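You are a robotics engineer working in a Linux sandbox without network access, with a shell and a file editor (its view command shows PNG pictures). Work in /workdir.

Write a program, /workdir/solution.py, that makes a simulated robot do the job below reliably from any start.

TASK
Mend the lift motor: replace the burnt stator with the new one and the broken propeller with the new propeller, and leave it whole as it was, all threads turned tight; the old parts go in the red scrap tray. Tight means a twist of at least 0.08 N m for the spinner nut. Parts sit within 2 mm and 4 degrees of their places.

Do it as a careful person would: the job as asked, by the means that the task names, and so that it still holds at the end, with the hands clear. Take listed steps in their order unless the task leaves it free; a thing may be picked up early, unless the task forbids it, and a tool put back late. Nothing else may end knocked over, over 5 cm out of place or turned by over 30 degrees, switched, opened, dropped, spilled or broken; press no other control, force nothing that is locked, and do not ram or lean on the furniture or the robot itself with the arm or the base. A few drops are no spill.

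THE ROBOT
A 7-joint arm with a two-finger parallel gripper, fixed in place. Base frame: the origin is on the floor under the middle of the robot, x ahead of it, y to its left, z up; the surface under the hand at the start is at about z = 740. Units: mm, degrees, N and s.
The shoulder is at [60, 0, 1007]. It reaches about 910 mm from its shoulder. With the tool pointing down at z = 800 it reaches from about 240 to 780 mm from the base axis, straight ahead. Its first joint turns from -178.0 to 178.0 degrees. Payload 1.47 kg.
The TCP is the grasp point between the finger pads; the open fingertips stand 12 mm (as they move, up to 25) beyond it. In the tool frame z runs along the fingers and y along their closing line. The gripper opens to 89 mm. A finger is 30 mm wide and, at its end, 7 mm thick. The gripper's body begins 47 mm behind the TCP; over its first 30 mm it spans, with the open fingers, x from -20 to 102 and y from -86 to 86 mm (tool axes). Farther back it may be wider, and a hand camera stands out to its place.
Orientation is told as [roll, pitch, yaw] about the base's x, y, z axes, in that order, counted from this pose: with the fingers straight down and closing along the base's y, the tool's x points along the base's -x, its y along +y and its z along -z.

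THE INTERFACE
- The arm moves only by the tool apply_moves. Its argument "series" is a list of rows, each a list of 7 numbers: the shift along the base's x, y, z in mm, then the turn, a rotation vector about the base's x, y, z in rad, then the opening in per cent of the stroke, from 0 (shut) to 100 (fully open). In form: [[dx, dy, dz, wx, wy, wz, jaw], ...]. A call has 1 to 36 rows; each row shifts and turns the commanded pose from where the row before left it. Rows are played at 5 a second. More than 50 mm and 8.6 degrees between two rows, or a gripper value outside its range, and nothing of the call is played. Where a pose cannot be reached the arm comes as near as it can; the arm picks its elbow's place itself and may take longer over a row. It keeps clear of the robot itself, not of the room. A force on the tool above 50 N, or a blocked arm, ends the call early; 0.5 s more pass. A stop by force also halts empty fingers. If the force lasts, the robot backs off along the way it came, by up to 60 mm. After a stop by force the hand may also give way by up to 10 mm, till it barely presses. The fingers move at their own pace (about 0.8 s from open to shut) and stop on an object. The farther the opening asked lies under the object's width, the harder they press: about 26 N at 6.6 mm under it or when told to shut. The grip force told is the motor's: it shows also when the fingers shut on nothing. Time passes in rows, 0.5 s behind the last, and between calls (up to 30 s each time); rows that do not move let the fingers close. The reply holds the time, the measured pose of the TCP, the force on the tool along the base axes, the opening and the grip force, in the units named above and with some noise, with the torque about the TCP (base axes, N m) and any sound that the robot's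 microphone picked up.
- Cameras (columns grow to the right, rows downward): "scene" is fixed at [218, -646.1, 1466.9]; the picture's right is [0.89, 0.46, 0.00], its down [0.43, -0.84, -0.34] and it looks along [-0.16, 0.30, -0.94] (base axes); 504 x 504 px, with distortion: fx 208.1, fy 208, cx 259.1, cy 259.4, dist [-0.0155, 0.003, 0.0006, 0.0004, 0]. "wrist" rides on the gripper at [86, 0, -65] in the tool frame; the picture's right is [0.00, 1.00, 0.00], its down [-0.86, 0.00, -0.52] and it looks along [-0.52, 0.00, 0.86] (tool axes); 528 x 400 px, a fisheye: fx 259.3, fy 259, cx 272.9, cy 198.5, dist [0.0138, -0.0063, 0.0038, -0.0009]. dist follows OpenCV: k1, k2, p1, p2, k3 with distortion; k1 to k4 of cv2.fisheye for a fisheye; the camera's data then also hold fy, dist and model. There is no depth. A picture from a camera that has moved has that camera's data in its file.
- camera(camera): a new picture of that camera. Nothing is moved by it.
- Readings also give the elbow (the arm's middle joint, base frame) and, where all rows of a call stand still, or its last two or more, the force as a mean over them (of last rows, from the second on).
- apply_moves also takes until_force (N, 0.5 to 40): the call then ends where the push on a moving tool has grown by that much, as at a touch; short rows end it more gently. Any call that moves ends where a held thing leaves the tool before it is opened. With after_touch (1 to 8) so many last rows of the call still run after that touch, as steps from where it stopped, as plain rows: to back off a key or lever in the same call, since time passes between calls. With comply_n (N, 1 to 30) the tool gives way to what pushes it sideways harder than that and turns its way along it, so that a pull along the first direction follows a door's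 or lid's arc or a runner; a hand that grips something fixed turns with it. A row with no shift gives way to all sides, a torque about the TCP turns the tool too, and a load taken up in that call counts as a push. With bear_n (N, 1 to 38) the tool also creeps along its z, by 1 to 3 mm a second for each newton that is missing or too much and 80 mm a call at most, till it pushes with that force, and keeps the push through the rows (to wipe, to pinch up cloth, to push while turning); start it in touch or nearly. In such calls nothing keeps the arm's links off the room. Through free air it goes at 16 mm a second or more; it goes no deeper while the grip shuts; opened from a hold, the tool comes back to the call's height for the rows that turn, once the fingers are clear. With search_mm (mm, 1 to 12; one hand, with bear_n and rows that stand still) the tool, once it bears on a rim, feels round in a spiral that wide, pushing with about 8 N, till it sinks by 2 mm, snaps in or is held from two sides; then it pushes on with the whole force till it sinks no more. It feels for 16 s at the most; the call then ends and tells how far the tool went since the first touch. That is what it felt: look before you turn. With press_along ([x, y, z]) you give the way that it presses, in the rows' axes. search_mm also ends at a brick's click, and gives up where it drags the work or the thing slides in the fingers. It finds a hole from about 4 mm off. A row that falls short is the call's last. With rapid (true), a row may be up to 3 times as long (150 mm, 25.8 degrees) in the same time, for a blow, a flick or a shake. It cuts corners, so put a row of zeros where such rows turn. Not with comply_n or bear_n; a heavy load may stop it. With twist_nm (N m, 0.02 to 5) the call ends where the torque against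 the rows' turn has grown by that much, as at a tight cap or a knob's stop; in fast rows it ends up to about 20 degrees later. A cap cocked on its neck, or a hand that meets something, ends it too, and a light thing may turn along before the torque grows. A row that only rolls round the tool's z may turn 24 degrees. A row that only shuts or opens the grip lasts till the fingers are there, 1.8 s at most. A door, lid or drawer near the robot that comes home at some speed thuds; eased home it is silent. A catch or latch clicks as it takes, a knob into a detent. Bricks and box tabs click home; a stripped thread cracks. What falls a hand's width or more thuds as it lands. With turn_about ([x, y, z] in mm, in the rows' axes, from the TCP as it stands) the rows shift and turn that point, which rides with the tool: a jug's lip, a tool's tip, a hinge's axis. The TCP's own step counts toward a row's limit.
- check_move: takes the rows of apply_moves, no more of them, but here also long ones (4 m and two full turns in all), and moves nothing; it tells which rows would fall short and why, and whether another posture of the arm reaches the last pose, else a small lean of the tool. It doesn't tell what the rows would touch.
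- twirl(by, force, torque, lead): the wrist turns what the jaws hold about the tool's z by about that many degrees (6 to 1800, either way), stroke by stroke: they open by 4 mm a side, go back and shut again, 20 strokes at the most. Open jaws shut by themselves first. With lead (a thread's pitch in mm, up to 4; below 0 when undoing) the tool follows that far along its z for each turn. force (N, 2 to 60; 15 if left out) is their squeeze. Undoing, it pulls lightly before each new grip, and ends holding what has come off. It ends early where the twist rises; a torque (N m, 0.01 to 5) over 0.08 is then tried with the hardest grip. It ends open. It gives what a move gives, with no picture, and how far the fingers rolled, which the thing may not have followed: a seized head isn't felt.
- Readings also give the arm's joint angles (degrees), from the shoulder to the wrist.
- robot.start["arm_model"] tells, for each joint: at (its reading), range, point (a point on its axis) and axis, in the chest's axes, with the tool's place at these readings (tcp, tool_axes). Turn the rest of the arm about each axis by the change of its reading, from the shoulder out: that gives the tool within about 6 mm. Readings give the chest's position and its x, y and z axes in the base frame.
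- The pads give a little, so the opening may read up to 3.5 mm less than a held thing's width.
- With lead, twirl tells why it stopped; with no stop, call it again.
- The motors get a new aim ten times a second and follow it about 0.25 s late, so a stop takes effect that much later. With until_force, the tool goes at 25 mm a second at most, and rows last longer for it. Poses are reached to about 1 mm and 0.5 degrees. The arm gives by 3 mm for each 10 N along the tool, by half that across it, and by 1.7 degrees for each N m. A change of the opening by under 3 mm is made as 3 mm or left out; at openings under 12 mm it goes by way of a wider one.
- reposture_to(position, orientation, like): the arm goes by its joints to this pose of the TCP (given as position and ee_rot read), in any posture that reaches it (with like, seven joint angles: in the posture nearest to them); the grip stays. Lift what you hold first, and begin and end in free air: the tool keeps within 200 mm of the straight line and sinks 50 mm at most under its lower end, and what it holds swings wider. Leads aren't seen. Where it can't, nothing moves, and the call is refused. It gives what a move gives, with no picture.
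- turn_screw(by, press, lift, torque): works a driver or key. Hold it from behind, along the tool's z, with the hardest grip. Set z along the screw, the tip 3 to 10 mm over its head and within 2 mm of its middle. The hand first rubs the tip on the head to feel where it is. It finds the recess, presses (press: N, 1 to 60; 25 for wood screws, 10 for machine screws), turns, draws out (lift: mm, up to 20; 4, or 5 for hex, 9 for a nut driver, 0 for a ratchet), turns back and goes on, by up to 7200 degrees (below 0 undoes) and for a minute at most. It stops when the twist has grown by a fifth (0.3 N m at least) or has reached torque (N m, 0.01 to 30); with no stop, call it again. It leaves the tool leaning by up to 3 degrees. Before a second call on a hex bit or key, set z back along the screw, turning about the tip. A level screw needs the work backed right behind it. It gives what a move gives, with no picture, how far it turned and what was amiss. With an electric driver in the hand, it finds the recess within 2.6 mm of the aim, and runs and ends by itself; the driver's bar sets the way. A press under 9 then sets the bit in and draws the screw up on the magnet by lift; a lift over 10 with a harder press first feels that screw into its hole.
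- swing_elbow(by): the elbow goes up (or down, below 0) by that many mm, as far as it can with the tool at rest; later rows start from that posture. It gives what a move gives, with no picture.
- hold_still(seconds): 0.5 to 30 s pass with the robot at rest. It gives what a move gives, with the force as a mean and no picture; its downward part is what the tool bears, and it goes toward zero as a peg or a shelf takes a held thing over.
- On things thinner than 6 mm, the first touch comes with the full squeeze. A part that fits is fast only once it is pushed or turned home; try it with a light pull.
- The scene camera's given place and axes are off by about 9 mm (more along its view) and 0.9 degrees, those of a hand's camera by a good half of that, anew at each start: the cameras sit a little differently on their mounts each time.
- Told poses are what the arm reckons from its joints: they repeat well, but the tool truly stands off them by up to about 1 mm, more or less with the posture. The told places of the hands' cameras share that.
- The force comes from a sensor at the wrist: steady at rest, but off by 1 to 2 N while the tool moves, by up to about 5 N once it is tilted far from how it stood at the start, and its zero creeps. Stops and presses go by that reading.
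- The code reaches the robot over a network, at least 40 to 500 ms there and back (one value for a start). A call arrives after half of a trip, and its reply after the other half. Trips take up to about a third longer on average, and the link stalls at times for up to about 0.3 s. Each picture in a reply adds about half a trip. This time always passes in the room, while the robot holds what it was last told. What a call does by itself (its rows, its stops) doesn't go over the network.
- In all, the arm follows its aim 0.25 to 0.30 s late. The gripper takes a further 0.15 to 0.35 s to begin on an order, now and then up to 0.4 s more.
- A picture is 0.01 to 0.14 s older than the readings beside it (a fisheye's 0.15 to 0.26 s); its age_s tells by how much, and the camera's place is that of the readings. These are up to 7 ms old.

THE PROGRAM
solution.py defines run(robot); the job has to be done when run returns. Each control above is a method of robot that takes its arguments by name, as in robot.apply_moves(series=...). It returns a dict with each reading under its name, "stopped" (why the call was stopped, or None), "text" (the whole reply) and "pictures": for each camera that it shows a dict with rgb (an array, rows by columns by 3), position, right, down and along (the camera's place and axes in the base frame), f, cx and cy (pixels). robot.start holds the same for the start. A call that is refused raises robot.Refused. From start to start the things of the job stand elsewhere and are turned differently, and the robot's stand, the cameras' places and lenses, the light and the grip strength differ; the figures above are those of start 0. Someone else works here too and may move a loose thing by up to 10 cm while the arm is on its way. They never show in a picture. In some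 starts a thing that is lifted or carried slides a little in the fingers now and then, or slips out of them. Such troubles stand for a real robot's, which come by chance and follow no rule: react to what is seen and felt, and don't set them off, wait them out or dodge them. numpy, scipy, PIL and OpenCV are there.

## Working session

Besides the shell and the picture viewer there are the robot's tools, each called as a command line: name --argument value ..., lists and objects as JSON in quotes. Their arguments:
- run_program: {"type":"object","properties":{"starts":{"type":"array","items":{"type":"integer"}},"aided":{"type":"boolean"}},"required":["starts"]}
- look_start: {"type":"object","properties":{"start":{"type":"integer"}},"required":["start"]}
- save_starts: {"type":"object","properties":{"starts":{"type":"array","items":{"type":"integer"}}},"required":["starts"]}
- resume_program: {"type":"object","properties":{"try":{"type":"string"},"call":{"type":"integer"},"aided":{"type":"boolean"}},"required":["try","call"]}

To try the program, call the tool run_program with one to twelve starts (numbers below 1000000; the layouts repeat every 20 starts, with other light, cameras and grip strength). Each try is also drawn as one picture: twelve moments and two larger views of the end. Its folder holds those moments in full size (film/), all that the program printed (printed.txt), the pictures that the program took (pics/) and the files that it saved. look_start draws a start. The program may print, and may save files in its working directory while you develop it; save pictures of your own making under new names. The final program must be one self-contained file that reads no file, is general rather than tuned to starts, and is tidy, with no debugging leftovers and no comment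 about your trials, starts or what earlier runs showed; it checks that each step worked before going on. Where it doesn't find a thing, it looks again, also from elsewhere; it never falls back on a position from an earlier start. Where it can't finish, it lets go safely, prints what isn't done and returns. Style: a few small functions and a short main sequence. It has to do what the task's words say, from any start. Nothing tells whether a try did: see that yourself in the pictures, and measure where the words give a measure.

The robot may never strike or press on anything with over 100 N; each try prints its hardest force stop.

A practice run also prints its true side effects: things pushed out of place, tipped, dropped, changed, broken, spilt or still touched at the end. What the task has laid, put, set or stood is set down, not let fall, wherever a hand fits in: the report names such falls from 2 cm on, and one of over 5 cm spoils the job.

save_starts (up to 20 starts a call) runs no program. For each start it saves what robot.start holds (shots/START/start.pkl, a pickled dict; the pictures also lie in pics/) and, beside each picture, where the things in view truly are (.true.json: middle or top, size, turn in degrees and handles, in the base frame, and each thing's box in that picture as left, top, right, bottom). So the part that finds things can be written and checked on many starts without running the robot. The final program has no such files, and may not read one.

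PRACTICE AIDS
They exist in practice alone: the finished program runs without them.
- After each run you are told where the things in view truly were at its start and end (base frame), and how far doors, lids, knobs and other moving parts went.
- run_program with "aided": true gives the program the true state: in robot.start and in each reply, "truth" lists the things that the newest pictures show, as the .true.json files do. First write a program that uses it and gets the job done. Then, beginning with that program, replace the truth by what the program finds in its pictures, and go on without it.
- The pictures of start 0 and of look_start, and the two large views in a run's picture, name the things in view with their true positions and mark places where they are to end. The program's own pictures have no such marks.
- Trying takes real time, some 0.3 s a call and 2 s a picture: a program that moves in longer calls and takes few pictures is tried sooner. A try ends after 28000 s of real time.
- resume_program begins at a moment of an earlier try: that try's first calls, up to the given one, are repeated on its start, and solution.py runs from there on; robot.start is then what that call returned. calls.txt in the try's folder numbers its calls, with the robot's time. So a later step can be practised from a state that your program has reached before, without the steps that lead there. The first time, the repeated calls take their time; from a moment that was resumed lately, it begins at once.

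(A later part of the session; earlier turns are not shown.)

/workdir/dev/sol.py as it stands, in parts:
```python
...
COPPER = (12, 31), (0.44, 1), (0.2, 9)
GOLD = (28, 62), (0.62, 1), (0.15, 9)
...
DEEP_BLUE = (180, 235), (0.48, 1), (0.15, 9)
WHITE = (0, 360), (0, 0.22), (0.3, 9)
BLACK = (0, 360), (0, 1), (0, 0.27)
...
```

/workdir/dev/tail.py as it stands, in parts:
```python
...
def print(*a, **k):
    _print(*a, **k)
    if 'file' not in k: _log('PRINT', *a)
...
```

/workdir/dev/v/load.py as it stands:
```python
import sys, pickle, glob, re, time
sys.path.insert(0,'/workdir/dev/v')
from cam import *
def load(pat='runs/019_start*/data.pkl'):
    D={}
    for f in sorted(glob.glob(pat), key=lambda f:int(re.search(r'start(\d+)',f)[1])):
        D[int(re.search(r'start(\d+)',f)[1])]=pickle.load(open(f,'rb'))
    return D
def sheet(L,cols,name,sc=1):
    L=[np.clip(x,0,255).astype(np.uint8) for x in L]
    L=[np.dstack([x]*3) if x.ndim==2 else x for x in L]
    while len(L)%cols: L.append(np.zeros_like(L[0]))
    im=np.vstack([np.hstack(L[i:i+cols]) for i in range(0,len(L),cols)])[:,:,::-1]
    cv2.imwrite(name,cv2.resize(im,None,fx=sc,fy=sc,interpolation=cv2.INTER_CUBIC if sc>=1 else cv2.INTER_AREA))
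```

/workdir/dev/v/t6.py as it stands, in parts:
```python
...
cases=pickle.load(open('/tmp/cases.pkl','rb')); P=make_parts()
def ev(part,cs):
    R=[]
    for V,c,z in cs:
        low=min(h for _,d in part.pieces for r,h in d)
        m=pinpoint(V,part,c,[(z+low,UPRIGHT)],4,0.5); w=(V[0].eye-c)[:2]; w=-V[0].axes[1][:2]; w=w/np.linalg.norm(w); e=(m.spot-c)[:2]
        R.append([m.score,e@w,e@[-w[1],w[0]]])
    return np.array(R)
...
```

```bash
cd /workdir && cat > dev/v/t7.py <<'EOF'
import sys; sys.argv=['','x']
exec(open('dev/v/t6.py').read().split("w=sys.argv")[0])
def show(name,part,pieces):
    part.pieces=pieces; cs=cases[name]; R=ev(part,cs); hand=np.array([c[2]>790 for c in cs])
    print(name,[d for _,d in pieces]); 
    for lab,k in (('lying',~hand),('hand',hand)):
        if k.any(): print('    ',lab,k.sum(),'score',R[k,0].mean().round(2),R[k,0].min().round(2),'bias',R[k,1:].mean(0),'sd',R[k,1:].std(0))
B=lambda r,h0,h1,h2,ri,rh,hh,rs:[(BLACK,[(r,h0),(r,h1)]),(GOLD,[(r,h1),(r,h2-1),(r-1,h2)]),(None,[(ri,h2)]),(GOLD,[(rh,hh)]),(None,[(rs,25),(rs,52)])]
show('bell',P[2],B(23.2,0,21,24,19.4,9.5,24.5,3)); show('bell',P[2],B(23,1,19.5,23,19.4,9.5,23.5,2.6)); show('bell',P[2],B(23,0,18.5,23,19.2,9.3,23.5,2.6)); show('bell',P[2],B(23,2,20,24,19.2,9.3,24,2.6))
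St=lambda r,h0,h1,rc,hc,ro,ri,hr,c=COPPER:[(None,[(r,h0),(r,h1)]),(None,[(r,h1)]),(c,[(rc,hc)]),(None,[(ro,hr)]),(None,[(ri,hr)])]
show('stator',P[6],St(19.8,2,12.7,17.8,13.5,9.6,7.2,14)); show('stator',P[6],St(20,2,12,18,13,9.7,7.3,14)); show('stator',P[6],[(None,[(19.8,2),(19.8,12.7)]),(COPPER,[(18,13)]),(None,[(9.6,14)]),(None,[(7.2,14)])])
show('burnt',P[5],[(BLACK,[(19.8,2),(19.8,12.7)]),(None,[(7.2,14)])]); show('burnt',P[5],St(19.8,2,12.7,17.8,13.5,9.6,7.2,14,BLACK))
show('collar',P[1],[(DEEP_BLUE,[(10.8,0),(10.8,8)]),(DEEP_BLUE,[(10.8,8)]),(None,[(3.3,8)])])
show('prop',P[4],[(None,[(10.8,0),(10.8,11)]),(WHITE,[(10.8,11)]),(None,[(3.4,11)])]); show('prop',P[4],[(WHITE,[(10.8,11)]),(None,[(3.4,11)])])
print(ev(P[4],cases['prop'])[:,0]); print(ev(P[1],cases['collar']).T, [c[2] for c in cases['collar']])
EOF
python3 dev/v/t7.py
```

```text
bell [[(23.2, 0), (23.2, 21)], [(23.2, 21), (23.2, 23), (22.2, 24)], [(19.4, 24)], [(9.5, 24.5)], [(3, 25), (3, 52)]]
     lying 5 score 0.66 0.49 bias [ 0.21 -1.61] sd [0.9  1.61]
     hand 10 score 0.63 0.61 bias [1.13 0.02] sd [0.87 0.45]
bell [[(23, 1), (23, 19.5)], [(23, 19.5), (23, 22), (22, 23)], [(19.4, 23)], [(9.5, 23.5)], [(2.6, 25), (2.6, 52)]]
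     lying 5 score 0.65 0.52 bias [ 0.04 -1.54] sd [0.87 1.61]
     hand 10 score 0.67 0.63 bias [ 0.65 -0.02] sd [0.44 0.45]
bell [[(23, 0), (23, 18.5)], [(23, 18.5), (23, 22), (22, 23)], [(19.2, 23)], [(9.3, 23.5)], [(2.6, 25), (2.6, 52)]]
     lying 5 score 0.65 0.53 bias [-0.19 -1.52] sd [0.81 1.56]
     hand 10 score 0.65 0.61 bias [ 0.22 -0.04] sd [0.37 0.47]
bell [[(23, 2), (23, 20)], [(23, 20), (23, 23), (22, 24)], [(19.2, 24)], [(9.3, 24)], [(2.6, 25), (2.6, 52)]]
     lying 5 score 0.64 0.47 bias [ 0.36 -1.65] sd [0.86 1.62]
     hand 10 score 0.65 0.62 bias [ 1.37 -0.02] sd [0.47 0.44]
stator [[(19.8, 2), (19.8, 12.7)], [(19.8, 12.7)], [(17.8, 13.5)], [(9.6, 14)], [(7.2, 14)]]
     lying 22 score 0.63 0.5 bias [0.75 0.  ] sd [0.93 0.41]
     hand 5 score 0.55 0.54 bias [-0.14 -0.19] sd [0.7  0.44]
stator [[(20, 2), (20, 12)], [(20, 12)], [(18, 13)], [(9.7, 14)], [(7.3, 14)]]
     lying 22 score 0.63 0.53 bias [0.42 0.01] sd [0.93 0.41]
     hand 5 score 0.55 0.54 bias [-0.46 -0.21] sd [0.65 0.44]
stator [[(19.8, 2), (19.8, 12.7)], [(18, 13)], [(9.6, 14)], [(7.2, 14)]]
     lying 22 score 0.62 0.5 bias [ 0.44 -0.  ] sd [0.93 0.42]
     hand 5 score 0.6 0.59 bias [-0.2  -0.23] sd [0.7  0.44]
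burnt [[(19.8, 2), (19.8, 12.7)], [(7.2, 14)]]
     hand 5 score 0.63 0.58 bias [ 0.26 -0.1 ] sd [1.01 0.46]
burnt [[(19.8, 2), (19.8, 12.7)], [(19.8, 12.7)], [(17.8, 13.5)], [(9.6, 14)], [(7.2, 14)]]
     hand 5 score 0.51 0.47 bias [-0.22 -0.15] sd [0.9 0.4]
collar [[(10.8, 0), (10.8, 8)], [(10.8, 8)], [(3.3, 8)]]
     lying 6 score 0.96 0.94 bias [-0.4  -0.93] sd [0.36 0.5 ]
     hand 3 score 0.63 0.36 bias [-0.79  0.05] sd [0.3  0.37]
prop [[(10.8, 0), (10.8, 11)], [(10.8, 11)], [(3.4, 11)]]
     lying 13 score 0.62 0.23 bias [-0.02 -0.14] sd [0.74 0.68]
     hand 1 score 0.46 0.46 bias [-1.    0.13] sd [0. 0.]
prop [[(10.8, 11)], [(3.4, 11)]]
     lying 13 score 0.74 0.4 bias [ 0.06 -0.16] sd [0.75 0.68]
     hand 1 score 0.61 0.61 bias [-1.28  0.11] sd [0. 0.]
[0.57 0.76 0.75 0.8  0.4  0.78 0.84 0.76 0.82 0.73 0.86 0.72 0.82 0.61]
[[ 0.97  0.96  0.97  0.94  0.7   0.82  0.36  0.95  0.95]
 [-0.21 -0.46 -1.09 -0.42 -0.65 -0.51 -1.21 -0.33  0.1 ]
 [-1.48 -1.51 -0.74 -0.2  -0.14  0.57 -0.28 -0.45 -1.2 ]] [np.float64(740.0), np.float64(740.0), np.float64(740.0), np.float64(740.0), np.float64(838.0), np.float64(812.0), np.float64(812.0), np.float64(740.0), np.float64(740.0)]
```

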